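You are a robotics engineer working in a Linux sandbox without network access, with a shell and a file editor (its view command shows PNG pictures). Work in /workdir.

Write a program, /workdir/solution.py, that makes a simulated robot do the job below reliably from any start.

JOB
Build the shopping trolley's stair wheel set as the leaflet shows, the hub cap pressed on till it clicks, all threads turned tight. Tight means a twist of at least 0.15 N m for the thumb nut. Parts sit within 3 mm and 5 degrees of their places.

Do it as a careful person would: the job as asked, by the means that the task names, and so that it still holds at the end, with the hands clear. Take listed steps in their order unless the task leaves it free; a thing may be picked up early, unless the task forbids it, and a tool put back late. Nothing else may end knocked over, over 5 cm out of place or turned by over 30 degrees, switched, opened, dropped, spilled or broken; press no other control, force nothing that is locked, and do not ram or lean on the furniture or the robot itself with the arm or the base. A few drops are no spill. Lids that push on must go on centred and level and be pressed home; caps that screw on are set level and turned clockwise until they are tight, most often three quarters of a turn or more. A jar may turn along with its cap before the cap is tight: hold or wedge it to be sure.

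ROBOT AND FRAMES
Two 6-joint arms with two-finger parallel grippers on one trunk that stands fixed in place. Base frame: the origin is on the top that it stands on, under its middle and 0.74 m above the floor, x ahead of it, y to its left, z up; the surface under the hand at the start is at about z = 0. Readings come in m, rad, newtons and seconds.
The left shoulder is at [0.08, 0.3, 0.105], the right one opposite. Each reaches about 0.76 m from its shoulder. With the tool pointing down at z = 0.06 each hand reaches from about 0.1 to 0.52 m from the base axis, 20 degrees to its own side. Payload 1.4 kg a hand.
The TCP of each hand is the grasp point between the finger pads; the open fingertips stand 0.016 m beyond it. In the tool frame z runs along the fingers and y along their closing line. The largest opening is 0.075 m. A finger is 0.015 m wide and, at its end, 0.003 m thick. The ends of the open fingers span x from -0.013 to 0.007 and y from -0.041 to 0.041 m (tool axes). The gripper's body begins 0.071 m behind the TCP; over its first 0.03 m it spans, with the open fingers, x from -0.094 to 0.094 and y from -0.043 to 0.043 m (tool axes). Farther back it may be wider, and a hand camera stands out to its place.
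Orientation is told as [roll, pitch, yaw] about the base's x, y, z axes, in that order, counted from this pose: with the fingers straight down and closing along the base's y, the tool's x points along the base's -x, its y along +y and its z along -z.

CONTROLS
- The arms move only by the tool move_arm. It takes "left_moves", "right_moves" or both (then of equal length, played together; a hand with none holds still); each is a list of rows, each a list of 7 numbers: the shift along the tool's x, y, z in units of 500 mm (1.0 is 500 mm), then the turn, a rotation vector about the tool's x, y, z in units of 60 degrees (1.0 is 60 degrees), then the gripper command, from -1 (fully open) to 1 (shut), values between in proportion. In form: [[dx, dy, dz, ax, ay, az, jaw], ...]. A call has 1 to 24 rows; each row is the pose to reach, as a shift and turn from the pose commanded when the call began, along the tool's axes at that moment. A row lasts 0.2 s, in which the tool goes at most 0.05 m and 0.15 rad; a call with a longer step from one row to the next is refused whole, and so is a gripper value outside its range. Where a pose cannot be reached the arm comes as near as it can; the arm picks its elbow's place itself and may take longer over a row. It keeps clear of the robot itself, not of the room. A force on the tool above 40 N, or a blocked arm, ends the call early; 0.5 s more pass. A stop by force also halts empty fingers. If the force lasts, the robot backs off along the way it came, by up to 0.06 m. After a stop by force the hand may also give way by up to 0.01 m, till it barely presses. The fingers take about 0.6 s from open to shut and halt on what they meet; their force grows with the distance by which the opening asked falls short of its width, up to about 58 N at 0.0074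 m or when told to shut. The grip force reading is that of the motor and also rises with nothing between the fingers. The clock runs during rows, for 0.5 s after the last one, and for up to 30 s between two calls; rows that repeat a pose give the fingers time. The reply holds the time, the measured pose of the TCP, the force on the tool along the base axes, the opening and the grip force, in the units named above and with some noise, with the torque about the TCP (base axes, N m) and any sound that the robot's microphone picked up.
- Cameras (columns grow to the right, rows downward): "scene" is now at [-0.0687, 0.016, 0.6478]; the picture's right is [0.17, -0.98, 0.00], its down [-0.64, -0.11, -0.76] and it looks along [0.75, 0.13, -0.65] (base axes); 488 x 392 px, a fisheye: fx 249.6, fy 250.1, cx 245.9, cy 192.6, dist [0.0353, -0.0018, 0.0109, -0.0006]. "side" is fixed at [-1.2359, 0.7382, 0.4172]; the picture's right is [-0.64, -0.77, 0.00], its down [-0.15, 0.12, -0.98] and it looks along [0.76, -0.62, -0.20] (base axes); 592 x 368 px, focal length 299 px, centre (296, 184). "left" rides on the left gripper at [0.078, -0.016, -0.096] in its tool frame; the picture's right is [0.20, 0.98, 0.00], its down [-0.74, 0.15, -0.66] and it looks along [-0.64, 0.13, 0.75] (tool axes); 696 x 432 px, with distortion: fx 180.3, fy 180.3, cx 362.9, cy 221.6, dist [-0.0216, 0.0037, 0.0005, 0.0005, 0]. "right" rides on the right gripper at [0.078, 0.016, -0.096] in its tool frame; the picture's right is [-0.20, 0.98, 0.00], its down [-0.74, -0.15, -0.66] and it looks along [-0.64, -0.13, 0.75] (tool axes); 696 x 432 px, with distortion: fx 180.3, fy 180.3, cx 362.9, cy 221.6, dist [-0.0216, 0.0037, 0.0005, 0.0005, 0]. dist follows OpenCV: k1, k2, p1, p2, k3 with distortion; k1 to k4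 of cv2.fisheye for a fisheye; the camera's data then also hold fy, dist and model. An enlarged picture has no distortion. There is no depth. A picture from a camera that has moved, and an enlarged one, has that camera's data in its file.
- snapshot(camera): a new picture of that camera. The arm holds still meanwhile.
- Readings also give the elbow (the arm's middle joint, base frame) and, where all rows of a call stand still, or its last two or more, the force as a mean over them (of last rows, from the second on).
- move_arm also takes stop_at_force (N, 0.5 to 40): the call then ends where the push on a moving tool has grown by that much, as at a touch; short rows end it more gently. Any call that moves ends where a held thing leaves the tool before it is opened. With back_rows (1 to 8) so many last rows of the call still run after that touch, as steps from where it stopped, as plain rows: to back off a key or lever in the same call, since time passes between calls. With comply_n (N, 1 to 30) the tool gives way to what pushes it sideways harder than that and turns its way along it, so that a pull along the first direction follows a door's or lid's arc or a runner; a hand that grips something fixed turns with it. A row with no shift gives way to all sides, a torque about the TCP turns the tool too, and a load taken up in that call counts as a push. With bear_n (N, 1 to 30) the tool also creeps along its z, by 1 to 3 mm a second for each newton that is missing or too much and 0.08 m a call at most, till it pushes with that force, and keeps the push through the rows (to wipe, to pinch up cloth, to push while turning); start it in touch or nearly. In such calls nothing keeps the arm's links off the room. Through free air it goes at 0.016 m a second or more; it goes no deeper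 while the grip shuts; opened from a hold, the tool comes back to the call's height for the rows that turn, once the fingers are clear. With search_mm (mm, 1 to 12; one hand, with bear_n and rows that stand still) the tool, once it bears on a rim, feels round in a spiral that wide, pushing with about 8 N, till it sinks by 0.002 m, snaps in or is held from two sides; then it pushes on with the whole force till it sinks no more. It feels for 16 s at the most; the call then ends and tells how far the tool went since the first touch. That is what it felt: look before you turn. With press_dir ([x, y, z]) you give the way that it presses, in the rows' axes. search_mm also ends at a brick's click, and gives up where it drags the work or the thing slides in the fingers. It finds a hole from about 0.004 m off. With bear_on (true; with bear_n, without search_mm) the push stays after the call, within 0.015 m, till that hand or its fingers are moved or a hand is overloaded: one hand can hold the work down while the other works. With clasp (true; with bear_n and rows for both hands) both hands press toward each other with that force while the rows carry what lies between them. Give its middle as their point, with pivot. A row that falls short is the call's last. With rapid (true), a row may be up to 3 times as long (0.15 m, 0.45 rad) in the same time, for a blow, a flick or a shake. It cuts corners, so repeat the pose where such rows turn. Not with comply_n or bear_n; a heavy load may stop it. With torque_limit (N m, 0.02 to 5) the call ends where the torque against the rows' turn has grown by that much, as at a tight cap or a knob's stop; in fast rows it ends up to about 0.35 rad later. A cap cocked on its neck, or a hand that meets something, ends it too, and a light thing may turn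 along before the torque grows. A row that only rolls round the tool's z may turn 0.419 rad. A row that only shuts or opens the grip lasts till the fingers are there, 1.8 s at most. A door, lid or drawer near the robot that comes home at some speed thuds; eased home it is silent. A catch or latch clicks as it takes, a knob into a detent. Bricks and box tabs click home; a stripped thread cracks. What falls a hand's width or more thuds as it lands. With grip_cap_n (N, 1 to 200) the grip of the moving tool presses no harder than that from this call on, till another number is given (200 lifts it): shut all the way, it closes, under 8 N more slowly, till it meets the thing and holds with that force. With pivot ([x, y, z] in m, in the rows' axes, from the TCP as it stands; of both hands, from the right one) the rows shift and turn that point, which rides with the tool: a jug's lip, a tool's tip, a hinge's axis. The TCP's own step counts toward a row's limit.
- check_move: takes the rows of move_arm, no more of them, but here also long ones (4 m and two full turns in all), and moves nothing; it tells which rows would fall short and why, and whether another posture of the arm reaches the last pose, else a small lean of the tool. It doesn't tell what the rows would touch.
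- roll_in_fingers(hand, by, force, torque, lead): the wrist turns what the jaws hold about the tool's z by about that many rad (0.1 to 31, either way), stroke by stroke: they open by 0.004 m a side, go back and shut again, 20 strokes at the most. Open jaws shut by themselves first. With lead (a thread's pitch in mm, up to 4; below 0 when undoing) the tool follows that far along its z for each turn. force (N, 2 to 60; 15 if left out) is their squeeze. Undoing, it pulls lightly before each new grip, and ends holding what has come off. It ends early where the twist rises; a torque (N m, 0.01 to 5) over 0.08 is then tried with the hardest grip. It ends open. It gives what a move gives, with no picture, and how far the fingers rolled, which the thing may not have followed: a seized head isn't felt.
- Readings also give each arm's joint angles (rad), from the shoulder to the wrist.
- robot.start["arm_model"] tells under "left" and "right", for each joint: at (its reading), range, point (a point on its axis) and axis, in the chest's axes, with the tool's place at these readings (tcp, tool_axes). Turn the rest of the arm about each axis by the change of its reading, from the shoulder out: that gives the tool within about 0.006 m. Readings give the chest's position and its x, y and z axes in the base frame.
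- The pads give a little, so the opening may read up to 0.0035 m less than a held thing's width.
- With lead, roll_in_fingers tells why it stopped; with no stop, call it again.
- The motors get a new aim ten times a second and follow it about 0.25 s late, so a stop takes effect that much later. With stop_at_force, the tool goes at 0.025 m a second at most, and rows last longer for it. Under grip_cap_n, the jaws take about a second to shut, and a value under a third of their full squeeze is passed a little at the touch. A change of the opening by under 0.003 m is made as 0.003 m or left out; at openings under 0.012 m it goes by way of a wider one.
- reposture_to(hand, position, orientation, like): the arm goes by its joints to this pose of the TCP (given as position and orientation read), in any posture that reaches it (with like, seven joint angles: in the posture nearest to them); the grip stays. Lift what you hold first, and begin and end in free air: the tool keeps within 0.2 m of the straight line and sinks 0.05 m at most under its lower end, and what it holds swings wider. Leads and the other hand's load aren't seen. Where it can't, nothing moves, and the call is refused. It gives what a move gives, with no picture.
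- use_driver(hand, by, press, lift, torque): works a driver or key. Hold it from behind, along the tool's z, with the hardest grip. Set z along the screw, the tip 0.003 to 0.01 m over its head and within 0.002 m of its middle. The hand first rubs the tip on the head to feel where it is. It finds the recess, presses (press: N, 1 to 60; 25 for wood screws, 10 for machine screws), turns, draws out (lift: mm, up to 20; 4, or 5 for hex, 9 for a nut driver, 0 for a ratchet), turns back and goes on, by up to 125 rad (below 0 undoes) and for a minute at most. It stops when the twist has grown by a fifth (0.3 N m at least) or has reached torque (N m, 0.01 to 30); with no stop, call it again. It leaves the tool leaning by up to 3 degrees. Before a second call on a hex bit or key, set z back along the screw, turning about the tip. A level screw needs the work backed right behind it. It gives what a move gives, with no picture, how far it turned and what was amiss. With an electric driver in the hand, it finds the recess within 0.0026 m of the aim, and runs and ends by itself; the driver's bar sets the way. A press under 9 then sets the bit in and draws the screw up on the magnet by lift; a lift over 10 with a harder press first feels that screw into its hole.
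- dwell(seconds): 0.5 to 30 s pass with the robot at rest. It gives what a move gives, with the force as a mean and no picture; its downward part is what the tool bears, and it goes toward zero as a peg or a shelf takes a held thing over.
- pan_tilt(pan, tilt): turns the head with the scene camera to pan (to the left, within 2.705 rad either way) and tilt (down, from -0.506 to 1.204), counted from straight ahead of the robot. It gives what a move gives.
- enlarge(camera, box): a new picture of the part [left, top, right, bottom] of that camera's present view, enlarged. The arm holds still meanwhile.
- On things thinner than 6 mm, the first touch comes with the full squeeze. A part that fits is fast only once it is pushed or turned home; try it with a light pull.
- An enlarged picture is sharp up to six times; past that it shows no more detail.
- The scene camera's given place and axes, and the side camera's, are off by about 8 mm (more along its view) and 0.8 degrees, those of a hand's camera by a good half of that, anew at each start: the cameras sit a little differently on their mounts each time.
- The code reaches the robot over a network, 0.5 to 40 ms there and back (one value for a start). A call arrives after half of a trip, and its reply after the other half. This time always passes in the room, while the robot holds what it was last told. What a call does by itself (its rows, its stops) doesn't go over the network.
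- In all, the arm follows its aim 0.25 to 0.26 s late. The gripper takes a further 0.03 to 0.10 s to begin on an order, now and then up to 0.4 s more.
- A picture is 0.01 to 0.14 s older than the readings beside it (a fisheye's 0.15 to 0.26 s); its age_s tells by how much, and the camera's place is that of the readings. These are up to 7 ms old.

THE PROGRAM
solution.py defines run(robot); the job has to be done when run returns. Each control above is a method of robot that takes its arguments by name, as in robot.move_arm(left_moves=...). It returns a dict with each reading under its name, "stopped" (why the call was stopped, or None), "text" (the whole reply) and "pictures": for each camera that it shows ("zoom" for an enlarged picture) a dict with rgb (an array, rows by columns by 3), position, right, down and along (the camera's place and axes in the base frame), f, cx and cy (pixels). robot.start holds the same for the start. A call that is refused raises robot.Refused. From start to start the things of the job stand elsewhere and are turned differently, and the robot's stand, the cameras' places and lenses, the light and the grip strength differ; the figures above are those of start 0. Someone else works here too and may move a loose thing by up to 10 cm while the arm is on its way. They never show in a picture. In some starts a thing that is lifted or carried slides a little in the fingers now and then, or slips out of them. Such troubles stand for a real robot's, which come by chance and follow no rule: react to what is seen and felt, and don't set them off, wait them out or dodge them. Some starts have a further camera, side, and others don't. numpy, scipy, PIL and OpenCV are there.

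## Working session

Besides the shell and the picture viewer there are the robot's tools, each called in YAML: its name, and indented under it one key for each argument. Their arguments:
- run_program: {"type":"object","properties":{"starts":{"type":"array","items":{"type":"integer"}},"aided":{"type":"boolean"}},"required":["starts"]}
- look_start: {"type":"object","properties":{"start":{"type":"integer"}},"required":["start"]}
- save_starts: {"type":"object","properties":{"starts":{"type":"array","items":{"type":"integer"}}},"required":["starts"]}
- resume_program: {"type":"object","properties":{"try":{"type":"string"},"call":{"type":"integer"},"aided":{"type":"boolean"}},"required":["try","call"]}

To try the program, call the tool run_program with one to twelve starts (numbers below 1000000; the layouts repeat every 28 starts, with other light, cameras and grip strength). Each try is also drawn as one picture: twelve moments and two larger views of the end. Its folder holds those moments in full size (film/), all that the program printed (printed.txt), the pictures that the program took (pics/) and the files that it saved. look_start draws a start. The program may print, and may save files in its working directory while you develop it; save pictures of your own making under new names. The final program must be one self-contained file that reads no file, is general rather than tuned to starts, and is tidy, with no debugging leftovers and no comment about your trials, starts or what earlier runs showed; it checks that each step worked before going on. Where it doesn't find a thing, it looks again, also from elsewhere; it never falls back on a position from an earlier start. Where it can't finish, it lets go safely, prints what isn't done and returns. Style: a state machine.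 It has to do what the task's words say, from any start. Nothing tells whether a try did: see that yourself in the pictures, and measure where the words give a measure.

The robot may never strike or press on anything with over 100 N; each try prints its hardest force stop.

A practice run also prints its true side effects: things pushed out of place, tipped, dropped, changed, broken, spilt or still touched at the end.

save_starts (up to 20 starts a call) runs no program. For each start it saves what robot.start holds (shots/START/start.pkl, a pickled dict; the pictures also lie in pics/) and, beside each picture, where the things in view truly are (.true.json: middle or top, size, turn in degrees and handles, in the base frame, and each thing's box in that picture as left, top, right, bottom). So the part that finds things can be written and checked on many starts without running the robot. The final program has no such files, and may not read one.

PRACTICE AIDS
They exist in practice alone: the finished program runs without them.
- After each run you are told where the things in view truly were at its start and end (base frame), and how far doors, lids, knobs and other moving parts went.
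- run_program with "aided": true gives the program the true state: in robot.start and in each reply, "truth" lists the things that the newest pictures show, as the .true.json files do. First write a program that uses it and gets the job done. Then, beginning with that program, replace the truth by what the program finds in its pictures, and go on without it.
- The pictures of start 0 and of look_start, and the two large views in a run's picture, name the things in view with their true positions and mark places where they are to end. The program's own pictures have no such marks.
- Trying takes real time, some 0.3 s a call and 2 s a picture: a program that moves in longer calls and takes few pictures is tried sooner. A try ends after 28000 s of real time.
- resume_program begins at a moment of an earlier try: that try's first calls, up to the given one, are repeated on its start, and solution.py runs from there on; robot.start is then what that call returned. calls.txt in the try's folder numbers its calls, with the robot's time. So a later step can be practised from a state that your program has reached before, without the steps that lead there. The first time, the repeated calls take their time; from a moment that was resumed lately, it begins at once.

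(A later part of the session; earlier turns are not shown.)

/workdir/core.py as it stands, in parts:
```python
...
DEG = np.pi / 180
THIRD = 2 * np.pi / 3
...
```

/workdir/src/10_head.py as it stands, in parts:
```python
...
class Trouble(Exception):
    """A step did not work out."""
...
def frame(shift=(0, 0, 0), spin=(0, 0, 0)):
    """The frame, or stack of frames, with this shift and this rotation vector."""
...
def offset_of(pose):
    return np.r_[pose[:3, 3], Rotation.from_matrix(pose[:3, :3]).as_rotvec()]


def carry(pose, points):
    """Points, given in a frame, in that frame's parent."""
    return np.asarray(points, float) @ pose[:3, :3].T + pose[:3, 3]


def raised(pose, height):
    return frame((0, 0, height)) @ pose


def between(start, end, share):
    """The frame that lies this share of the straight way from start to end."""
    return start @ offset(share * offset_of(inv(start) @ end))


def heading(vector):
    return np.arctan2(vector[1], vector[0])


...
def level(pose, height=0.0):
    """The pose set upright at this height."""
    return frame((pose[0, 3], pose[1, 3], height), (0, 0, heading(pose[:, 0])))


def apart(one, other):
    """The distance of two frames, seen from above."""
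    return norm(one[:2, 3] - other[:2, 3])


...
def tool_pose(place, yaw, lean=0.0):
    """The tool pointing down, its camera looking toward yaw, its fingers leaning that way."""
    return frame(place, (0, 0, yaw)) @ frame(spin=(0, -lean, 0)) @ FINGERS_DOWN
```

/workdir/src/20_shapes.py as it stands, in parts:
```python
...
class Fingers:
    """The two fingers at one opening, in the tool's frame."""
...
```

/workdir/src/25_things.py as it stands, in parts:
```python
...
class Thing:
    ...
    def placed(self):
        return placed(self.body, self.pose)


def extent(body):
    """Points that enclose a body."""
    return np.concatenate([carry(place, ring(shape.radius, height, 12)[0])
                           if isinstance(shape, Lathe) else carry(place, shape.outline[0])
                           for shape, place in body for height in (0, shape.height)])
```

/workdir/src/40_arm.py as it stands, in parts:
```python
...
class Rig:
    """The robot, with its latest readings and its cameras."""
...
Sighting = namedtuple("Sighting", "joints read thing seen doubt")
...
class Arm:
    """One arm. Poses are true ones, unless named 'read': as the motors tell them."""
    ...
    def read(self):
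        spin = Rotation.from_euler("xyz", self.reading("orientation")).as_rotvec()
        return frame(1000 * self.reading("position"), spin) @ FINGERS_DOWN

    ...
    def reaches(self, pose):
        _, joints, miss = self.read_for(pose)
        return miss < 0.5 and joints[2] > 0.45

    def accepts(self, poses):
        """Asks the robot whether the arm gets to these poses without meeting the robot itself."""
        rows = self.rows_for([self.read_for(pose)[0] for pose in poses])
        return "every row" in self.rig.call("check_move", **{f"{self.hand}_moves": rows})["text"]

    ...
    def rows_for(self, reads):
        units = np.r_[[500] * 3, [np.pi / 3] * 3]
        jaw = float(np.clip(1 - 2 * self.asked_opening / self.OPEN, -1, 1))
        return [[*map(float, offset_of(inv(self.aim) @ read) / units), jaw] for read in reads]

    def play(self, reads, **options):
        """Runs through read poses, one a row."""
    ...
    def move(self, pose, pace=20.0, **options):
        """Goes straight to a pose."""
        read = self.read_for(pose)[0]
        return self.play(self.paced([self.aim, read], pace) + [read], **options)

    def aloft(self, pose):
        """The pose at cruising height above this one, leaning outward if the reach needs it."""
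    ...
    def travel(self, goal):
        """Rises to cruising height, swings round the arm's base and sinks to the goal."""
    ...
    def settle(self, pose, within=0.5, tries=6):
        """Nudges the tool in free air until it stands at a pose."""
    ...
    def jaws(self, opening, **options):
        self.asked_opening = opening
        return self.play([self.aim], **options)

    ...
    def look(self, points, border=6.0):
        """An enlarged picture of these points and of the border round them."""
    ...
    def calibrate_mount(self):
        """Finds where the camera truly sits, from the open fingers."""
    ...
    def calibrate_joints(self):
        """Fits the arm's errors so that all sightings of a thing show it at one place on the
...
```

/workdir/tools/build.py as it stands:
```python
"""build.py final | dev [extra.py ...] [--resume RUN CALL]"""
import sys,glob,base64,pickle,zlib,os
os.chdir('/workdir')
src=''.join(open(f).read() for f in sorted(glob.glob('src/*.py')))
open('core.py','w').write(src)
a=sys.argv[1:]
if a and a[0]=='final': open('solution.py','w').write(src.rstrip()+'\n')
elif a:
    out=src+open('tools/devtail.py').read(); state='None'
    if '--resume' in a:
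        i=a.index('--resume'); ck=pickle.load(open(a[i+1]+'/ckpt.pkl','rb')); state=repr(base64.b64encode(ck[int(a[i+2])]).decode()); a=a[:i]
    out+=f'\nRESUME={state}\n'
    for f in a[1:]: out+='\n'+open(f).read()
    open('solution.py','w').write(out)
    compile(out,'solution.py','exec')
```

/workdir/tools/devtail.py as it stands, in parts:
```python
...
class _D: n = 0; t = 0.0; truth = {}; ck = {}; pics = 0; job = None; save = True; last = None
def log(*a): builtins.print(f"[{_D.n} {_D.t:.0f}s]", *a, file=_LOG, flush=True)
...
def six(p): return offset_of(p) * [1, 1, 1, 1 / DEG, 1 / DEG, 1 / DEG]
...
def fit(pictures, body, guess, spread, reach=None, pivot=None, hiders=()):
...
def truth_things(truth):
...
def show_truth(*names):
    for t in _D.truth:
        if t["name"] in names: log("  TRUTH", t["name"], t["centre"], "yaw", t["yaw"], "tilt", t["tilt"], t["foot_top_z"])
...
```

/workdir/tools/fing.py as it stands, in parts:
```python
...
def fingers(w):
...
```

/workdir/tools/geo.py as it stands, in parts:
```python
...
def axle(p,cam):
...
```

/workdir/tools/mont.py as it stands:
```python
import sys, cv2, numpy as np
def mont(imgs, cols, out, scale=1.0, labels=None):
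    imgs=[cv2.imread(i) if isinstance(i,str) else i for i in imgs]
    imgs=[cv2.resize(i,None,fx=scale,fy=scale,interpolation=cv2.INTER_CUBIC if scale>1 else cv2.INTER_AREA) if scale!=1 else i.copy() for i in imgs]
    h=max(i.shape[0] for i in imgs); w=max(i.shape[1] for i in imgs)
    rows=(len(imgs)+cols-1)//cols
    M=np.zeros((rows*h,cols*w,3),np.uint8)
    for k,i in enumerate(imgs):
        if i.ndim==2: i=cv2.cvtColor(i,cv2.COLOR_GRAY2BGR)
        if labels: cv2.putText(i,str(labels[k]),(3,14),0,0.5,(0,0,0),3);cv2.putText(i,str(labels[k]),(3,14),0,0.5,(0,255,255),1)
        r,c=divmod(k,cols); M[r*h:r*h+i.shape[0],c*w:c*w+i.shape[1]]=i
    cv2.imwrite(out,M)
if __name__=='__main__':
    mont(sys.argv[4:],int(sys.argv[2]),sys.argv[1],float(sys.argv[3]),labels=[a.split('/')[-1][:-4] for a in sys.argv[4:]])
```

```bash
cd /workdir && cat > src/70_job.py <<'E'
# ---------------------------------------------------------------------------------------------
# The job, as a state machine: each state returns the next one
# ---------------------------------------------------------------------------------------------

def six_of(xy, z, tilt, yaw):
    """Six numbers for a fit, from mm and degrees."""
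    return np.array([xy, xy, z, tilt * DEG, tilt * DEG, yaw * DEG])


def grip_pose(thing, yaw, lean):
    """The tool's pose for taking a thing."""
    half = (thing.kind.height - thing.kind.tips) / 2
    pinch = carry(thing.pose, (0, 0, thing.kind.tips + half * np.cos(lean) + 6.5 * np.sin(lean)))
    return tool_pose(pinch, yaw, lean) @ frame((-0.5, 0, half - Fingers.tip))


class Job:
    def __init__(self, robot):
        self.rig = Rig(robot)
        self.arms = [Arm(self.rig, hand) for hand in ("left", "right")]
        self.arm = self.axle = self.part = self.held = None
        self.loose = []
        self.steps = [(kind, seat) for kind in LEAFLET[1:] for seat in kind.seats]

    def run(self, state):
        while state:
            state = self.step(state)

    def step(self, state):
        return state()

    # -- seeing

    def hiders(self, picture, thing):
        """All that may stand between the camera and a thing."""
        pieces = list(picture.fingers)
        for other in self.loose + [self.axle]:
            if other is self.part and self.held is not None:
                other.pose = picture.tool @ self.held
            if other is not thing and apart(other.pose, thing.pose) < 200:
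                pieces += other.placed
        return pieces

    def sight(self, thing, slack):
        """Measures a thing that stands on the table within slack mm of its known place."""
        turn = 0.01 if thing.kind.round else max(1.0, slack / 2)
        guess = level(thing.pose, thing.kind.stand)
        picture = self.arm.look(extent(thing.placed), slack + 4)
        found = fit([picture], thing.body, guess, six_of(slack, 0.4, 0.3, turn),
                    six_of(slack, 0, 0, 0 if thing.kind.round else turn),
                    hiders=self.hiders(picture, thing))
        if found.match > 0.5:
            thing.pose = found.pose
        return found

    def sight_held(self):
        """Measures how the part lies in the fingers."""
        arm, part = self.arm, self.part
        guess = arm.tool @ self.held
        picture = arm.look(extent(placed(part.body, guess)), 8)
        pivot = picture.tool @ frame((0, 0, 10))
        turn = 0.01 if part.kind.round else 2
        found = fit([picture], part.body, picture.tool @ self.held,
                    [1.0, 0.5, 0.15, 0.5 * DEG, 1.5 * DEG, turn * DEG], [3, 2, 0, 0, 0, 0],
                    pivot=pivot, hiders=picture.fingers)
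        if found.match > 0.5:
            self.held = inv(picture.tool) @ found.pose
        return found

    # -- planning

    def view_pose(self, thing, turn=0.0, lean=0.0, height=Arm.CRUISE, ahead=0.0):
        bearing = self.arm.bearing(thing.pose)
        place = carry(frame((*thing.pose[:2, 3], height), (0, 0, bearing + turn)), (ahead, 0, 0))
        return tool_pose(place, bearing + turn, lean)

    def plan_grip(self):
        arm, part = self.arm, self.part
        for lean in np.array([0, 8, 16, 24, 32]) * DEG:
            for turn in (0, 0.3, -0.3, 0.6, -0.6, 0.9, -0.9):
                pose = grip_pose(part, arm.bearing(part.pose) + turn, lean)
                if (arm.reaches(pose) and arm.reaches(raised(pose, 35))
                        and arm.accepts([arm.aloft(pose), raised(pose, 35), pose])):
                    return arm.bearing(part.pose) + turn, lean
        raise Trouble("no grip")

    def seat_pose(self):
        """Where the held part belongs, turned so that the hand stands well."""
        seat = self.axle.pose @ self.steps[0][1]
        wanted = self.arm.bearing(seat) + self.turn
        lack = wanted - heading(-(seat @ inv(self.held))[:, 0])
        if not self.part.kind.round:
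            lack = THIRD * np.round(lack / THIRD)
        return seat @ frame(spin=(0, 0, lack))

    # -- states

    def survey(self):
        raise NotImplementedError

    def calibrate(self):
        arm = self.arm
        outer = next(thing for thing in self.loose if thing.kind is OUTER_PLATE)
        views = [(outer, 0, 10, 128, 0), (outer, 0.8, 10, 128, 0), (outer, -0.8, 10, 128, 0),
                 (outer, 0, 30, 110, 50), (outer, 0, 0, 70, -30), (self.axle, 0, 0, 120, 10),
                 (self.axle, 1.0, 0, 110, 10), (self.axle, -1.0, 0, 110, 10),
                 (self.axle, 0, 25, 128, 40)]
        for thing, turn, lean, height, ahead in views:
            pose = self.view_pose(thing, turn, lean * DEG, height, ahead)
            arm.travel(pose if arm.reaches(pose) else arm.aloft(pose))
            if not arm.calibrated:
                arm.calibrated = arm.calibrate_mount()
            slack = (35, 25, 15, 12)[len(arm.sightings)] if len(arm.sightings) < 4 else 10
            picture = arm.look(extent(thing.placed), slack + 10)
            found = fit([picture], thing.body, thing.pose, six_of(slack, slack / 3, slack / 8, 5),
                        six_of(slack, 0, 0, 8), hiders=picture.fingers)
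            if found.match > 0.6:
                arm.sightings.append(Sighting(arm.joints, picture.read, thing,
                                              inv(picture.camera) @ found.pose, found.doubt))
                log("calibration", arm.calibrate_joints(), arm.error[:9] / DEG, arm.error[9:12])
        return self.choose_part

    def choose_part(self):
        if not self.steps:
            return None
        self.part = next(thing for thing in self.loose if thing.kind is self.steps[0][0])
        return self.approach

    def approach(self):
        arm, part = self.arm, self.part
        self.grip = self.plan_grip()
        arm.asked_opening = part.kind.width + 18
        over = part.kind.height - part.kind.tips
        arm.travel(raised(grip_pose(part, *self.grip), over + 20))
        self.sight(part, 20)
        arm.move(raised(grip_pose(part, *self.grip), over + 5))
        arm.settle(raised(grip_pose(part, *self.grip), over + 5), 1.0)
        self.sight(part, 3)
        show_truth(*_NAMES) if 0 else None
        return self.grasp

    def grasp(self):
        arm, part = self.arm, self.part
        pose = grip_pose(part, *self.grip)
        arm.move(pose, 8.0)
        arm.settle(pose, 0.5)
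        log("grip lack", six(inv(arm.tool) @ pose))
        arm.jaws(0, grip_cap_n=25)
        self.held = inv(arm.tool) @ part.pose
        log("held", six(self.held))
        self.sight_held()
        arm.move(raised(arm.tool, 35), 6.0)
        self.sight_held()
        log("held", six(self.held))
        return self.bring

    def bring(self):
        arm, kind = self.arm, self.part.kind
        self.turn = 0.0
        rise = kind.entry - self.steps[0][1][2, 3]
        arm.travel(raised(self.seat_pose(), max(rise + 12, 0)) @ inv(self.held))
        self.sight(self.axle, 8)
        return self.align

    def align(self):
        arm, kind = self.arm, self.part.kind
        rise = kind.entry - self.steps[0][1][2, 3]
        for _ in range(3):
            arm.settle(raised(self.seat_pose(), rise + 4) @ inv(self.held), 0.3)
            self.sight_held()
            self.sight(self.axle, 1.5)
            lack = inv(self.seat_pose()) @ arm.tool @ self.held
            log("align", six(lack))
            if norm(lack[:2, 3]) < 0.4:
                break
        return self.insert

    def insert(self):
        arm = self.arm
        seat = self.seat_pose()
        for _ in range(20):
            at = inv(seat) @ arm.tool @ self.held
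            lag = arm.read[2, 3] - arm.aim[2, 3]
            log("insert", six(at), "lag", lag)
            if at[2, 3] < 0.3 or lag > 9:
                break
            aim = frame((0, 0, -min(5, at[2, 3] + 0.5))) @ arm.aim
            arm.play([between(arm.aim, aim, 0.5), aim, aim])
        self.sight_held()
        return self.release

    def release(self):
        arm, part = self.arm, self.part
        arm.jaws(part.kind.width + 12)
        self.held = None
        arm.move(raised(arm.tool, 30), 10.0)
        self.loose.remove(part)
        part.pose = self.steps.pop(0)[1]
        self.axle.carried.append(part)
        self.sight(self.axle, 3)
        show_truth(*_NAMES)
        return self.choose_part


def run(robot):
    job = Job(robot)
    job.run(job.survey)

E
python3 - <<'E'
p='/workdir/src/40_arm.py'; s=open(p).read()
s=s.replace("return [[*map(float, offset_of(inv(self.aim) @ read) / units), jaw] for read in reads]","return [[*(offset_of(inv(self.aim) @ read) / units).round(7).tolist(), jaw]\n                for read in reads]")
open(p,'w').write(s)
E
cat > tools/x_truth.py <<'E'
def _survey(self):
    things = truth_things(_D.truth); rng = np.random.default_rng(1)
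    for t in things: t.pose = frame((*rng.normal(0, 3, 2), 0)) @ t.pose
    self.axle = next(t for t in things if t.kind is AXLE_PLATE); self.loose = [t for t in things if t is not self.axle]
    self.arm = min(self.arms, key=lambda a: norm(a.base - self.axle.pose[:2, 3]))
    return self.calibrate
_survey.__name__ = "survey"; Job.survey = _survey
E
cat > /tmp/x1.py <<'E'
_cp = Job.choose_part
def choose_part(self): return None if len(self.steps) <= 10 else _cp(self)
Job.choose_part = choose_part
E
python3 tools/build.py dev tools/x_truth.py /tmp/x1.py
```

```text
(no output)
```

run_program:
  starts: [0]
  aided: true

```text
start 0: the program ran to its end; ended at 111 s after 91 calls; force stops 0; side effects: none; picture: runs/010_start0/film.png
truly, at the start (base frame, m): axle plate middle [0.265, 0.342, 0.032], turned -99.0 degrees; spacer tube middle [0.121, 0.052, 0.033], turned 166.0 degrees; brass bush middle [0.157, 0.197, 0.033], turned 166.0 degrees; trolley wheel middle [0.134, 0.43, 0.02], turned 164.0 degrees; brass bush middle [0.145, 0.151, 0.033], turned 166.0 degrees; trolley wheel middle [0.229, 0.543, 0.02], turned 179.0 degrees; brass bush middle [0.134, 0.104, 0.033], turned 166.0 degrees; trolley wheel middle [0.454, 0.572, 0.02], turned -164.0 degrees; outer plate middle [0.349, 0.152, 0.01], turned -88.0 degrees; thumb nut middle [0.409, 0.379, 0.009], turned -166.0 degrees; thumb nut middle [0.368, 0.426, 0.009], turned -178.0 degrees; thumb nut middle [0.328, 0.475, 0.009], turned 157.0 degrees; hub cap middle [0.335, 0.037, 0.008], turned -156.0 degrees; centre post middle [0.42, -0.305, 0.04], turned 180.0 degrees; flan mould middle [0.35, -0.26, 0.025], turned 180.0 degrees; carrying knob middle [0.43, -0.22, 0.011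], turned -180.0 degrees
truly, at the end (base frame, m): axle plate middle [0.265, 0.343, 0.032], turned -99.0 degrees; spacer tube middle [0.251, 0.345, 0.028], turned -107.0 degrees; brass bush middle [0.309, 0.336, 0.028], turned -160.0 degrees; trolley wheel middle [0.134, 0.43, 0.02], turned 164.0 degrees; brass bush middle [0.145, 0.151, 0.033], turned 166.0 degrees; trolley wheel middle [0.229, 0.543, 0.02], turned 179.0 degrees; brass bush middle [0.134, 0.104, 0.033], turned 166.0 degrees; trolley wheel middle [0.454, 0.572, 0.02], turned -164.0 degrees; outer plate middle [0.373, 0.196, 0.01], turned -90.0 degrees; thumb nut middle [0.409, 0.379, 0.009], turned -166.0 degrees; thumb nut middle [0.368, 0.426, 0.009], turned -178.0 degrees; thumb nut middle [0.328, 0.475, 0.009], turned 157.0 degrees; hub cap middle [0.335, 0.037, 0.008], turned -156.0 degrees; centre post middle [0.42, -0.305, 0.04], turned 180.0 degrees; flan mould middle [0.35, -0.26, 0.025], turned 180.0 degrees; carrying knob middle [0.43, -0.22, 0.011], turned -180.0 degrees
```

```bash
cd /workdir; cut -c1-230 runs/010_start0/dev.txt; ls runs/010_start0
```

```text
[0 0s] STATE survey 
[0 0s] STATE calibrate 
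[1 2s]     move_arm 9  [335.6 153.  122.1] F [3.5, -1.9, 0.1] M [-0.02, -0.07, -0.06] w 75.0 0.0  left joints allow a turn about the tool's z of: [2.094, -2.094]
[2 2s]   fit 1 calibrate_mount<calibrate match 0.99 n 109 step [ 1.54  7.36 -2.39 -0.06 -0.08 -0.25] sd [0.53 0.34 0.23 0.16 0.2  0.12]
[3 2s]   fit 2 calibrate<step match 0.98 n 253 step [ 6.15 10.86  5.12  3.89 -1.3  -4.05] sd [0.14 0.06 0.24 0.26 0.19 0.1 ]
[3 2s] calibration 0.059379248080362906 [-0.    0.6   0.41 -1.68 -3.88  0.52 -0.04 -0.85  0.  ] [0.01 0.01 0.06]
[4 6s]     move_arm 11  [337.2 153.3 127.8] F [-0.7, -0.3, -0.4] M [-0.01, 0.01, -0.01] w 75.0 0.1  left joints allow a turn about the tool's z of: [2.967, -1.222]
[5 6s]   fit 3 calibrate<step match 0.97 n 250 step [-2.43  0.8  -0.03 -0.09  0.53  0.1 ] sd [0.12 0.08 0.25 0.24 0.19 0.09]
[5 6s] calibration 0.26282668958163946 [-0.    0.56  0.46 -1.8  -3.32  2.82 -0.05 -0.84  0.  ] [ 0.43 -0.08 -0.05]
[6 11s]     move_arm 20  [340.2 153.7 128.4] F [-0.4, -0.2, -0.5] M [-0.01, -0.02, 0.04] w 75.0 0.1  left joints allow a turn about the tool's z of: [1.222, -2.967]
[7 11s]   fit 4 calibrate<step match 0.95 n 245 step [ 1.54  0.24  0.33  0.18 -0.13 -0.15] sd [0.08 0.12 0.25 0.21 0.19 0.07]
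[7 11s] calibration 0.5038397300653076 [ 0.01  1.22 -0.36 -1.6  -3.61  3.04  0.16 -0.89  0.03] [ 0.04 -0.54 -0.14]
[8 15s]     move_arm 12  [380.6 128.4 106.1] F [3.0, -0.8, 0.6] M [0.01, 0.01, -0.01] w 75.0 0.1  left joints allow a turn about the tool's z of: [2.094, -2.094]
[9 15s]   fit 5 calibrate<step match 0.87 n 164 step [ 0.43  1.1  -0.14  0.15 -0.2   0.02] sd [0.15 0.07 0.23 0.2  0.16 0.1 ]
[9 15s] calibration 0.46807198444821296 [ 0.01  1.42 -0.66 -1.5  -3.51  3.69  0.12 -0.85  0.04] [ 0.05 -0.08  0.02]
[10 18s]     move_arm 11  [313.9 167.6  72.6] F [0.4, 0.7, -0.1] M [0.01, 0.05, -0.04] w 75.0 0.0  left joints allow a turn about the tool's z of: [2.094, -2.269]
[11 18s]   fit 6 calibrate<step match 0.06 n 14 step [ 0.53 10.8  -0.22 -0.09  0.09 -1.94] sd [1.77 0.41 1.95 0.96 1.01 0.43]
[12 22s]     move_arm 13  [249.2 360.3 119.9] F [1.9, -1.1, 1.0] M [0.02, 0.03, 0.06] w 75.0 0.1  left joints allow a turn about the tool's z of: [2.094, -2.269]
[13 22s]   fit 7 calibrate<step match 0.84 n 344 step [  8.34 -10.52   1.03  -0.16   0.17  -1.06] sd [0.07 0.07 0.16 0.1  0.08 0.05]
[13 22s] calibration 0.4826685210003416 [ 0.01  0.6   0.17 -1.69 -3.58  3.76  0.22 -0.81  0.01] [-0.14 -0.02  0.29]
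[14 26s]     move_arm 13  [246.8 351.3 109.4] F [1.0, 0.4, 0.1] M [0.05, 0.02, -0.02] w 75.0 0.1  left joints allow a turn about the tool's z of: [3.142, -1.222]
[15 26s]   fit 8 calibrate<step match 0.83 n 340 step [ 0.95 -1.07  0.08 -0.14  0.14 -0.06] sd [0.06 0.08 0.15 0.09 0.09 0.05]
[15 26s] calibration 0.5937783215652637 [ 0.01  0.76 -0.03 -1.82 -3.41  3.68  0.14 -0.71  0.06] [-0.54 -0.02  0.08]
[16 32s]     move_arm 24  [259.9 340.1 129.8] F [5.0, 0.0, 2.7] M [0.04, 0.06, 0.08] w 75.0 0.1  left joints allow a turn about the tool's z of: [1.222, -3.142]
[17 33s]     move_arm 2  [258.7 340.4 112.7] F [0.3, 1.6, 2.5] M [0.03, 0.06, -0.02] w 75.0 0.0  left joints allow a turn about the tool's z of: [1.047, -3.142]
[18 33s]   fit 9 calibrate<step match 0.87 n 361 step [ 0.59 -0.2  -0.02  0.1   0.01 -0.26] sd [0.07 0.06 0.14 0.1  0.08 0.05]
[18 33s] calibration 0.6388354891964568 [ 0.01  0.71  0.07 -1.78 -3.5   3.72  0.19 -0.76  0.03] [-0.45 -0.13  0.04]
[19 37s]     move_arm 15  [288.4 352.3 127.4] F [1.1, -0.5, 2.0] M [-0.04, 0.06, 0.0] w 75.0 0.1  left joints allow a turn about the tool's z of: [2.094, -2.269]
[20 37s]   fit 10 calibrate<step match 0.82 n 247 step [ 0.83  1.09  0.09  0.39 -0.13  0.23] sd [0.07 0.08 0.14 0.13 0.09 0.08]
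[20 37s] calibration 0.7658334619763691 [ 0.01  0.77  0.22 -1.89 -3.56  4.    0.23 -0.84 -0.01] [-0.49  0.17 -0.61]
[20 37s] STATE choose_part 
[20 37s] STATE approach spacer tube
[22 42s]     move_arm 21  [134.9  57.7  95.5] F [0.1, 0.1, 0.4] M [-0.01, 0.02, 0.01] w 42.0 0.0  left joints allow a turn about the tool's z of: [2.094, -2.269]
[23 42s]   fit 11 sight<approach match 0.98 n 139 step [ 4.34  1.16 -0.42 -0.06 -0.1   0.  ] sd [0.14 0.12 0.27 0.15 0.16 0.01]
[24 44s]     move_arm 3  [134.6  53.5  82.5] F [1.3, 0.3, 0.4] M [0.02, 0.02, -0.04] w 42.0 0.1  left joints allow a turn about the tool's z of: [2.094, -2.269]
[25 44s]     move_arm 2  [134.2  52.6  78.5] F [1.0, 0.1, 0.3] M [0.01, 0.04, -0.03] w 42.0 0.0  left joints allow a turn about the tool's z of: [2.094, -2.269]
[26 44s]   fit 12 sight<approach match 0.96 n 137 step [ 0.03 -0.49 -0.36 -0.09 -0.08  0.  ] sd [0.12 0.11 0.23 0.14 0.15 0.01]
[26 44s] STATE grasp spacer tube
[27 46s]     move_arm 5  [133.   52.9  57. ] F [0.5, -0.9, -0.1] M [-0.02, 0.0, 0.01] w 42.0 0.0  left joints allow a turn about the tool's z of: [2.094, -2.269]
[28 47s]     move_arm 2  [132.4  52.   55.9] F [1.0, -0.4, 1.9] M [0.03, 0.0, -0.06] w 42.0 0.2  left joints allow a turn about the tool's z of: [2.094, -2.269]
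[29 48s]     move_arm 2  [132.8  52.3  55.4] F [0.3, 0.8, 1.1] M [-0.01, 0.03, 0.01] w 42.0 0.1  left joints allow a turn about the tool's z of: [2.094, -2.269]
[29 48s] grip lack [ 0.21  0.13 -0.62 -0.04  0.08 -0.03]
[30 50s]     move_arm 1 {'grip_cap_n': 25} [133.5  52.8  54.2] F [-0.1, 0.9, -0.9] M [0.01, -0.02, -0.02] w 23.1 21.8  left joints allow a turn about the tool's z of: [2.094, -2.269]
[30 50s] held [  0.07  -0.76  37.12 -43.32 174.21   0.07]
[31 50s]   fit 13 sight_held<grasp match 0.89 n 105 step [ 0.66  0.4   0.09 -0.16 -0.18  0.  ] sd [0.12 0.06 0.13 0.16 0.2  0.01]
[32 52s]     move_arm 9  [134.5  52.5  85.9] F [-0.1, -0.3, -1.4] M [-0.01, 0.02, 0.01] w 23.1 22.0  left joints allow a turn about the tool's z of: [2.094, -2.269]
[33 52s]   fit 14 sight_held<grasp match 0.92 n 109 step [-0.03  0.01  0.08  0.    0.09  0.  ] sd [0.12 0.06 0.13 0.15 0.2  0.01]
[33 52s] held [  0.65  -0.27  37.29 -43.31 174.16  -0.21]
[33 52s] STATE bring spacer tube
[34 57s]     move_arm 23  [250.2 347.7  70.6] F [-1.2, 0.1, 0.6] M [0.0, 0.01, 0.01] w 23.1 21.6  left joints allow a turn about the tool's z of: [2.094, -2.269]
[35 57s]   fit 15 sight<bring match 0.86 n 248 step [-1.    0.26 -0.02 -0.07  0.06  0.11] sd [0.07 0.08 0.14 0.09 0.08 0.06]
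[35 57s] STATE align spacer tube
[36 59s]     move_arm 3  [247.7 346.9  61.8] F [-0.5, -1.1, 0.8] M [-0.03, 0.04, 0.02] w 23.1 21.6  left joints allow a turn about the tool's z of: [2.094, -2.269]
[37 60s]     move_arm 2  [247.6 347.1  61.7] F [0.4, 0.0, -0.3] M [0.02, 0.06, -0.03] w 23.1 21.5  left joints allow a turn about the tool's z of: [2.094, -2.269]
[38 61s]     move_arm 2  [248.2 347.2  61.1] F [0.3, 0.3, -0.5] M [0.06, 0.02, 0.0] w 23.1 21.9  left joints allow a turn about the tool's z of: [2.094, -2.269]
[39 61s]   fit 16 sight_held<align match 0.93 n 110 step [-0.02  0.03  0.05  0.04  0.03  0.  ] sd [0.12 0.05 0.13 0.15 0.2  0.01]
[40 61s]   fit 17 sight<align match 0.89 n 231 step [-0.16 -0.08  0.09 -0.08  0.03  0.02] sd [0.07 0.07 0.13 0.09 0.08 0.06]
[40 61s] align [ 0.08  0.23 15.47 -0.06 -0.03 -0.12]
[40 61s] STATE insert spacer tube
[40 61s] insert [ 0.08  0.23 15.47 -0.06 -0.03 -0.12] lag 0.14661291370273233
[41 62s]     move_arm 3  [247.9 347.1  57.3] F [-0.2, 0.1, 1.0] M [-0.01, 0.02, 0.01] w 23.1 21.7  left joints allow a turn about the tool's z of: [2.094, -2.269]
[41 62s] insert [-0.14  0.06 11.69 -0.04 -0.09 -0.12] lag 1.346612913702728
[42 63s]     move_arm 3  [248.1 346.8  52.1] F [-0.1, -0.8, 0.7] M [-0.03, 0.03, 0.01] w 23.1 21.6  left joints allow a turn about the tool's z of: [2.094, -2.269]
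[42 63s] insert [ 0.21 -0.19  6.49 -0.   -0.19 -0.13] lag 1.1466129137027323
[43 64s]     move_arm 3  [248.3 347.6  48. ] F [0.3, -0.9, 2.2] M [0.01, 0.06, 0.02] w 23.1 21.7  left joints allow a turn about the tool's z of: [2.094, -2.269]
[43 64s] insert [ 0.15  0.74  2.42  0.01 -0.19 -0.01] lag 2.046612913702731
[44 65s]     move_arm 3  [248.8 347.   46.5] F [-0.2, 0.4, 3.4] M [0.0, -0.04, -0.01] w 23.1 21.8  left joints allow a turn about the tool's z of: [2.094, -2.269]
[44 65s] insert [ 0.7   0.33  0.91  0.02 -0.19 -0.23] lag 3.4631767852206607
[45 67s]     move_arm 3  [248.9 347.1  46.4] F [-0.6, 0.4, 4.0] M [0.02, -0.03, -0.05] w 23.1 21.4  left joints allow a turn about the tool's z of: [2.094, -2.269]
[45 67s] insert [ 0.8   0.47  0.81  0.04 -0.23 -0.11] lag 4.77554613999628
[46 68s]     move_arm 3  [248.9 347.1  46.4] F [-0.2, 1.4, 6.2] M [0.0, -0.01, 0.01] w 23.1 22.0  left joints allow a turn about the tool's z of: [2.094, -2.269]
[46 68s] insert [ 0.81  0.44  0.81  0.03 -0.24 -0.12] lag 6.086479428206495
[47 69s]     move_arm 3  [248.7 347.1  46.3] F [1.6, 1.4, 7.7] M [-0.01, 0.05, 0.03] w 23.1 21.6  left joints allow a turn about the tool's z of: [2.094, -2.269]
[47 69s] insert [ 0.75  0.41  0.73  0.1  -0.39 -0.12] lag 7.2972244853980115
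[48 70s]     move_arm 3  [248.7 347.1  46.3] F [0.5, 0.6, 7.5] M [-0.07, -0.02, 0.01] w 23.1 22.3  left joints allow a turn about the tool's z of: [2.094, -2.269]
[48 70s] insert [ 0.75  0.41  0.73  0.1  -0.39 -0.12] lag 8.524319693391405
[49 71s]     move_arm 3  [248.7 347.3  46.3] F [0.1, 0.4, 8.0] M [-0.03, 0.02, 0.01] w 23.1 22.4  left joints allow a turn about the tool's z of: [2.094, -2.269]
[49 71s] insert [ 0.72  0.64  0.74  0.1  -0.4  -0.12] lag 9.751414901384798
[50 71s]   fit 18 sight_held<insert match 0.92 n 108 step [-0.05  0.03  0.05 -0.01  0.06  0.  ] sd [0.12 0.05 0.13 0.15 0.21 0.01]
[50 71s] STATE release spacer tube
[51 72s]     move_arm 1  [248.6 346.7  38.9] F [-1.2, 0.0, 1.7] M [-0.02, 0.03, 0.0] w 36.3 0.3  left joints allow a turn about the tool's z of: [2.094, -2.269]
[52 74s]     move_arm 6  [248.6 346.7  67.1] F [-0.1, -0.1, -1.7] M [0.01, -0.03, 0.04] w 36.3 0.1  left joints allow a turn about the tool's z of: [2.094, -2.269]
[53 74s]   fit 19 sight<release match 0.75 n 327 step [ 0.08 -0.21  0.55 -0.06  0.06 -0.16] sd [0.07 0.07 0.14 0.08 0.08 0.05]
[53 74s]   TRUTH axle plate [0.265, 0.342, 0.032] yaw -99.0 tilt 0 [0.0, 0.064]
[53 74s]   TRUTH spacer tube [0.251, 0.345, 0.028] yaw -108.0 tilt 0 [0.007, 0.049]
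[53 74s]   TRUTH brass bush [0.157, 0.197, 0.033] yaw 166.0 tilt 0 [0.012, 0.054]
[53 74s]   TRUTH trolley wheel [0.134, 0.43, 0.02] yaw 164.0 tilt 0 [0.0, 0.04]
[53 74s]   TRUTH brass bush [0.145, 0.151, 0.033] yaw 166.0 tilt 0 [0.012, 0.054]
[53 74s]   TRUTH trolley wheel [0.229, 0.543, 0.02] yaw 179.0 tilt 0 [0.0, 0.04]
[53 74s]   TRUTH brass bush [0.134, 0.104, 0.033] yaw 166.0 tilt 0 [0.012, 0.054]
[53 74s]   TRUTH trolley wheel [0.454, 0.572, 0.02] yaw -164.0 tilt 0 [0.0, 0.04]
[53 74s]   TRUTH outer plate [0.373, 0.196, 0.01] yaw -90.0 tilt 0 [0.0, 0.019]
[53 74s]   TRUTH thumb nut [0.409, 0.379, 0.009] yaw -166.0 tilt 0 [0.0, 0.017]
[53 74s]   TRUTH thumb nut [0.368, 0.426, 0.009] yaw -178.0 tilt 0 [0.0, 0.017]
[53 74s]   TRUTH thumb nut [0.328, 0.475, 0.009] yaw 157.0 tilt 0 [0.0, 0.017]
[53 74s]   TRUTH hub cap [0.335, 0.037, 0.008] yaw -156.0 tilt 0 [0.0, 0.017]
[53 74s] STATE choose_part spacer tube
[53 74s] STATE approach brass bush
[54 74s]   check: left hand would fall short: row 3 (row 3: the arm would meet the robot's body; short by 0.019 m and 0.0 rad; no clear posture reaches the last pose from here; it does with the tool turned by [0.017, 0
[56 77s]     move_arm 14  [165.1 211.9  93.2] F [0.7, 0.1, 1.1] M [-0.04, 0.0, -0.02] w 31.2 0.1  left joints allow a turn about the tool's z of: [2.443, -2.094]
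[57 77s]   fit 20 sight<approach match 0.81 n 78 step [ 9.35  3.05  0.1  -0.04  0.14 -0.  ] sd [0.12 0.31 0.36 0.27 0.19 0.01]
[58 79s]     move_arm 3  [165.8 202.9  77.6] F [-0.1, 0.6, 0.6] M [0.02, 0.0, -0.04] w 31.2 0.1  left joints allow a turn about the tool's z of: [2.443, -2.094]
[59 80s]     move_arm 2  [165.  202.1  76.4] F [0.3, 0.3, 0.4] M [0.01, 0.04, -0.03] w 31.2 0.0  left joints allow a turn about the tool's z of: [2.443, -1.92]
[60 80s]   fit 21 sight<approach match 0.82 n 79 step [ 0.33 -0.19  0.17 -0.1  -0.17  0.  ] sd [0.1  0.32 0.35 0.26 0.16 0.01]
[60 80s] STATE grasp brass bush
[61 81s]     move_arm 5  [164.5 201.6  56.4] F [0.4, 0.8, 0.0] M [-0.01, -0.03, 0.0] w 31.2 0.2  left joints allow a turn about the tool's z of: [0.175, -1.92]
[62 82s]     move_arm 2  [163.3 202.4  54.2] F [0.3, -0.3, 0.7] M [0.0, 0.03, -0.02] w 31.2 0.0  left joints allow a turn about the tool's z of: [0.0, -1.92]
[63 83s]     move_arm 2  [164.1 202.7  54.6] F [0.4, 0.6, 0.1] M [0.01, 0.0, 0.01] w 31.2 0.0  left joints allow a turn about the tool's z of: [0.0, -2.094]
[63 83s] grip lack [-0.25 -0.13 -0.66  0.07 -0.07 -0.14]
[64 85s]     move_arm 1 {'grip_cap_n': 25} [164.6 203.2  54.6] F [-0.9, 0.9, -0.1] M [0.03, -0.02, 0.01] w 13.2 25.4  left joints allow a turn about the tool's z of: [0.0, -2.094]
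[64 85s] held [   0.46   -1.17   40.3  -110.22  141.91    0.62]
[65 85s]   fit 22 sight_held<grasp match 0.93 n 67 step [ 0.38  0.7  -0.04  0.19  0.78  0.  ] sd [0.14 0.07 0.14 0.19 0.26 0.01]
[66 87s]     move_arm 9  [164.6 203.5  87. ] F [-0.1, 0.3, -1.5] M [-0.01, -0.02, -0.01] w 13.2 24.7  left joints allow a turn about the tool's z of: [2.443, -1.92]
[67 87s]   fit 23 sight_held<grasp match 0.96 n 68 step [ 0.04  0.08 -0.03 -0.07  0.12  0.  ] sd [0.14 0.07 0.14 0.19 0.25 0.01]
[67 87s] held [   1.36   -0.45   40.21  110.2  -141.89   -1.64]
[67 87s] STATE bring brass bush
[68 90s]     move_arm 13  [308.3 336.5 117.7] F [0.6, 0.1, 0.2] M [0.0, 0.03, 0.04] w 13.2 24.5  left joints allow a turn about the tool's z of: [2.094, -2.269]
[69 90s]   fit 24 sight<bring match 0.72 n 369 step [ 0.9   0.39  0.21 -0.14  0.25  0.15] sd [0.05 0.07 0.16 0.09 0.07 0.04]
[69 90s] STATE align brass bush
[70 92s]     move_arm 3  [309.9 336.7 110.7] F [-1.0, -0.8, 0.5] M [-0.03, 0.03, 0.01] w 13.2 24.2  left joints allow a turn about the tool's z of: [2.094, -2.269]
[71 93s]     move_arm 2  [308.9 337.8 109.9] F [0.9, 0.0, -1.5] M [0.02, -0.04, 0.05] w 13.2 24.7  left joints allow a turn about the tool's z of: [2.094, -2.269]
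[72 94s]     move_arm 2  [309.3 337.5 109.5] F [1.0, -0.5, 0.6] M [-0.05, 0.0, -0.03] w 13.2 24.6  left joints allow a turn about the tool's z of: [2.094, -2.269]
[73 94s]   fit 25 sight_held<align match 0.89 n 63 step [ 0.02  0.03 -0.02 -0.16  0.03  0.  ] sd [0.14 0.08 0.15 0.22 0.25 0.01]
[74 94s]   fit 26 sight<align match 0.77 n 369 step [-0.02 -0.49  0.42 -0.43  0.33  0.07] sd [0.06 0.07 0.16 0.09 0.08 0.04]
[74 94s] align [-0.35 -0.12 61.05  0.15  0.53  0.1 ]
[74 94s] STATE insert brass bush
[74 94s] insert [-0.35 -0.12 61.05  0.15  0.53  0.1 ] lag -0.8842843604061699
[75 95s]     move_arm 3  [308.9 336.8 105.8] F [-2.1, 0.0, 0.5] M [-0.01, 0.03, -0.04] w 13.2 24.9  left joints allow a turn about the tool's z of: [2.094, -2.269]
[75 95s] insert [ 0.15 -0.72 57.35  0.15  0.54 -0.01] lag 0.4157156395938415
[76 96s]     move_arm 3  [309.6 337.3 101.5] F [-1.6, -0.2, 1.0] M [-0.03, 0.02, 0.0] w 13.2 24.6  left joints allow a turn about the tool's z of: [2.094, -2.269]
[76 96s] insert [-0.09  0.26 53.08  0.26  0.5   0.1 ] lag 1.1157156395938301
[77 98s]     move_arm 3  [308.8 337.5  96.7] F [0.8, -0.1, -0.2] M [0.0, 0.02, 0.03] w 13.2 24.8  left joints allow a turn about the tool's z of: [2.094, -2.269]
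[77 98s] insert [-0.61 -0.42 48.27  0.25  0.49  0.1 ] lag 1.3157156395938188
[78 99s]     move_arm 3  [309.1 337.6  91.4] F [0.2, 0.6, 0.7] M [-0.03, 0.01, -0.02] w 13.2 24.4  left joints allow a turn about the tool's z of: [2.094, -2.269]
[78 99s] insert [-0.64 -0.08 42.96  0.26  0.5   0.1 ] lag 1.0157156395938216
[79 100s]     move_arm 3  [308.1 336.9  85.5] F [1.2, -0.1, -0.1] M [0.0, 0.06, 0.0] w 13.2 25.0  left joints allow a turn about the tool's z of: [2.094, -2.269]
[79 100s] insert [-0.35 -1.23 37.05  0.25  0.5   0.05] lag 0.11571563959383013
[80 101s]     move_arm 3  [308.6 336.9  80.7] F [-2.1, 0.8, -0.6] M [-0.01, 0.08, -0.06] w 13.2 23.9  left joints allow a turn about the tool's z of: [2.094, -2.269]
[80 101s] insert [-0.21 -0.68 32.28  0.31  0.48 -0.01] lag 0.31571563959381876
[81 102s]     move_arm 3  [308.4 337.7  76.2] F [0.6, -0.7, 0.2] M [-0.03, 0.01, 0.01] w 13.2 24.7  left joints allow a turn about the tool's z of: [2.094, -2.269]
[81 102s] insert [-1.12 -0.68 27.76  0.15  0.53  0.1 ] lag 0.815715639593833
[82 103s]     move_arm 3  [307.8 337.3  72.3] F [0.4, -0.5, 1.4] M [-0.03, 0.0, 0.02] w 13.2 24.6  left joints allow a turn about the tool's z of: [2.094, -2.269]
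[82 103s] insert [-0.93 -1.26 23.87  0.26  0.5   0.04] lag 1.9157156395938273
[83 104s]     move_arm 3  [308.5 337.6  67.7] F [0.6, 0.2, 0.3] M [0.02, 0.02, 0.02] w 13.2 24.9  left joints allow a turn about the tool's z of: [2.094, -2.269]
[83 104s] insert [-0.98 -0.47 19.27  0.26  0.5   0.1 ] lag 2.315715639593833
[84 105s]     move_arm 3  [308.7 337.1  61.7] F [-0.3, 0.8, 0.8] M [-0.01, 0.04, -0.03] w 13.2 25.2  left joints allow a turn about the tool's z of: [2.094, -2.269]
[84 105s] insert [-0.55 -0.51 13.27  0.15  0.54 -0.01] lag 1.3157156395938259
[85 106s]     move_arm 3  [308.6 337.8  56.6] F [0.4, 0.1, 0.8] M [0.0, 0.04, 0.03] w 13.2 24.8  left joints allow a turn about the tool's z of: [2.094, -2.269]
[85 106s] insert [-1.25 -0.33  8.16  0.15  0.53  0.1 ] lag 1.2157156395938244
[86 108s]     move_arm 3  [308.3 337.4  52.1] F [0.7, -0.2, 0.4] M [-0.02, 0.02, 0.0] w 13.2 24.9  left joints allow a turn about the tool's z of: [2.094, -2.269]
[86 108s] insert [-0.98 -0.6   3.71  0.26  0.49  0.1 ] lag 1.7157156395938316
[87 109s]     move_arm 3  [307.7 337.4  48.7] F [0.0, -0.3, 2.1] M [-0.04, -0.03, 0.06] w 13.2 24.6  left joints allow a turn about the tool's z of: [2.094, -2.269]
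[87 109s] insert [-1.16 -1.15  0.29  0.25  0.49  0.1 ] lag 2.526913251434003
[88 109s]   fit 27 sight_held<insert match 0.75 n 54 step [ 0.05 -0.05 -0.01 -0.01 -0.1  -0.  ] sd [0.14 0.08 0.15 0.2  0.25 0.01]
[88 109s] STATE release brass bush
[89 110s]     move_arm 1  [307.7 337.9  47.8] F [0.7, -0.1, 0.5] M [-0.02, -0.01, 0.03] w 25.1 0.1  left joints allow a turn about the tool's z of: [2.094, -2.269]
[90 111s]     move_arm 5  [307.9 337.2  74.3] F [-0.9, 0.4, -1.1] M [0.0, 0.0, -0.03] w 25.1 0.0  left joints allow a turn about the tool's z of: [2.094, -2.269]
[91 111s]   fit 28 sight<release match 0.71 n 383 step [-0.57  0.33  0.49 -0.32  0.44  0.44] sd [0.06 0.07 0.12 0.09 0.08 0.04]
[91 111s]   TRUTH axle plate [0.265, 0.343, 0.032] yaw -99.0 tilt 0 [0.0, 0.064]
[91 111s]   TRUTH spacer tube [0.251, 0.345, 0.028] yaw -107.0 tilt 0 [0.007, 0.049]
[91 111s]   TRUTH brass bush [0.309, 0.336, 0.028] yaw -160.0 tilt 0 [0.007, 0.049]
[91 111s]   TRUTH trolley wheel [0.134, 0.43, 0.02] yaw 164.0 tilt 0 [0.0, 0.04]
[91 111s]   TRUTH brass bush [0.145, 0.151, 0.033] yaw 166.0 tilt 0 [0.012, 0.054]
[91 111s]   TRUTH trolley wheel [0.229, 0.543, 0.02] yaw 179.0 tilt 0 [0.0, 0.04]
[91 111s]   TRUTH brass bush [0.134, 0.104, 0.033] yaw 166.0 tilt 0 [0.012, 0.054]
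[91 111s]   TRUTH trolley wheel [0.454, 0.572, 0.02] yaw -164.0 tilt 0 [0.0, 0.04]
[91 111s]   TRUTH outer plate [0.373, 0.196, 0.01] yaw -90.0 tilt 0 [0.0, 0.019]
[91 111s]   TRUTH thumb nut [0.409, 0.379, 0.009] yaw -166.0 tilt 0 [0.0, 0.017]
[91 111s]   TRUTH thumb nut [0.368, 0.426, 0.009] yaw -178.0 tilt 0 [0.0, 0.017]
[91 111s]   TRUTH thumb nut [0.328, 0.475, 0.009] yaw 157.0 tilt 0 [0.0, 0.017]
[91 111s]   TRUTH hub cap [0.335, 0.037, 0.008] yaw -156.0 tilt 0 [0.0, 0.017]
[91 111s] STATE choose_part brass bush
[91 111s] cpu 9.585734818
calls.txt
ckpt.pkl
dev.txt
film
film.png
fit001_c2.jpg
fit002_c3.jpg
fit003_c5.jpg
fit004_c7.jpg
fit005_c9.jpg
fit006_c11.jpg
fit007_c13.jpg
fit008_c15.jpg
fit009_c18.jpg
fit010_c20.jpg
fit011_c23.jpg
fit012_c26.jpg
fit013_c31.jpg
fit014_c33.jpg
fit015_c35.jpg
fit016_c39.jpg
fit017_c40.jpg
fit018_c50.jpg
fit019_c53.jpg
fit020_c57.jpg
fit021_c60.jpg
fit022_c65.jpg
fit023_c67.jpg
fit024_c69.jpg
fit025_c73.jpg
fit026_c74.jpg
fit027_c88.jpg
fit028_c91.jpg
fits.bin
pics
printed.txt
solution.py
```

```bash
cd /workdir && R=runs/010_start0; python3 tools/mont.py view/a.png 3 0.75 $R/fit007* $R/fit012* $R/fit016* $R/fit017* $R/fit021* $R/fit023* $R/fit025* $R/fit026* $R/fit028*
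```

```text
(no output)
```

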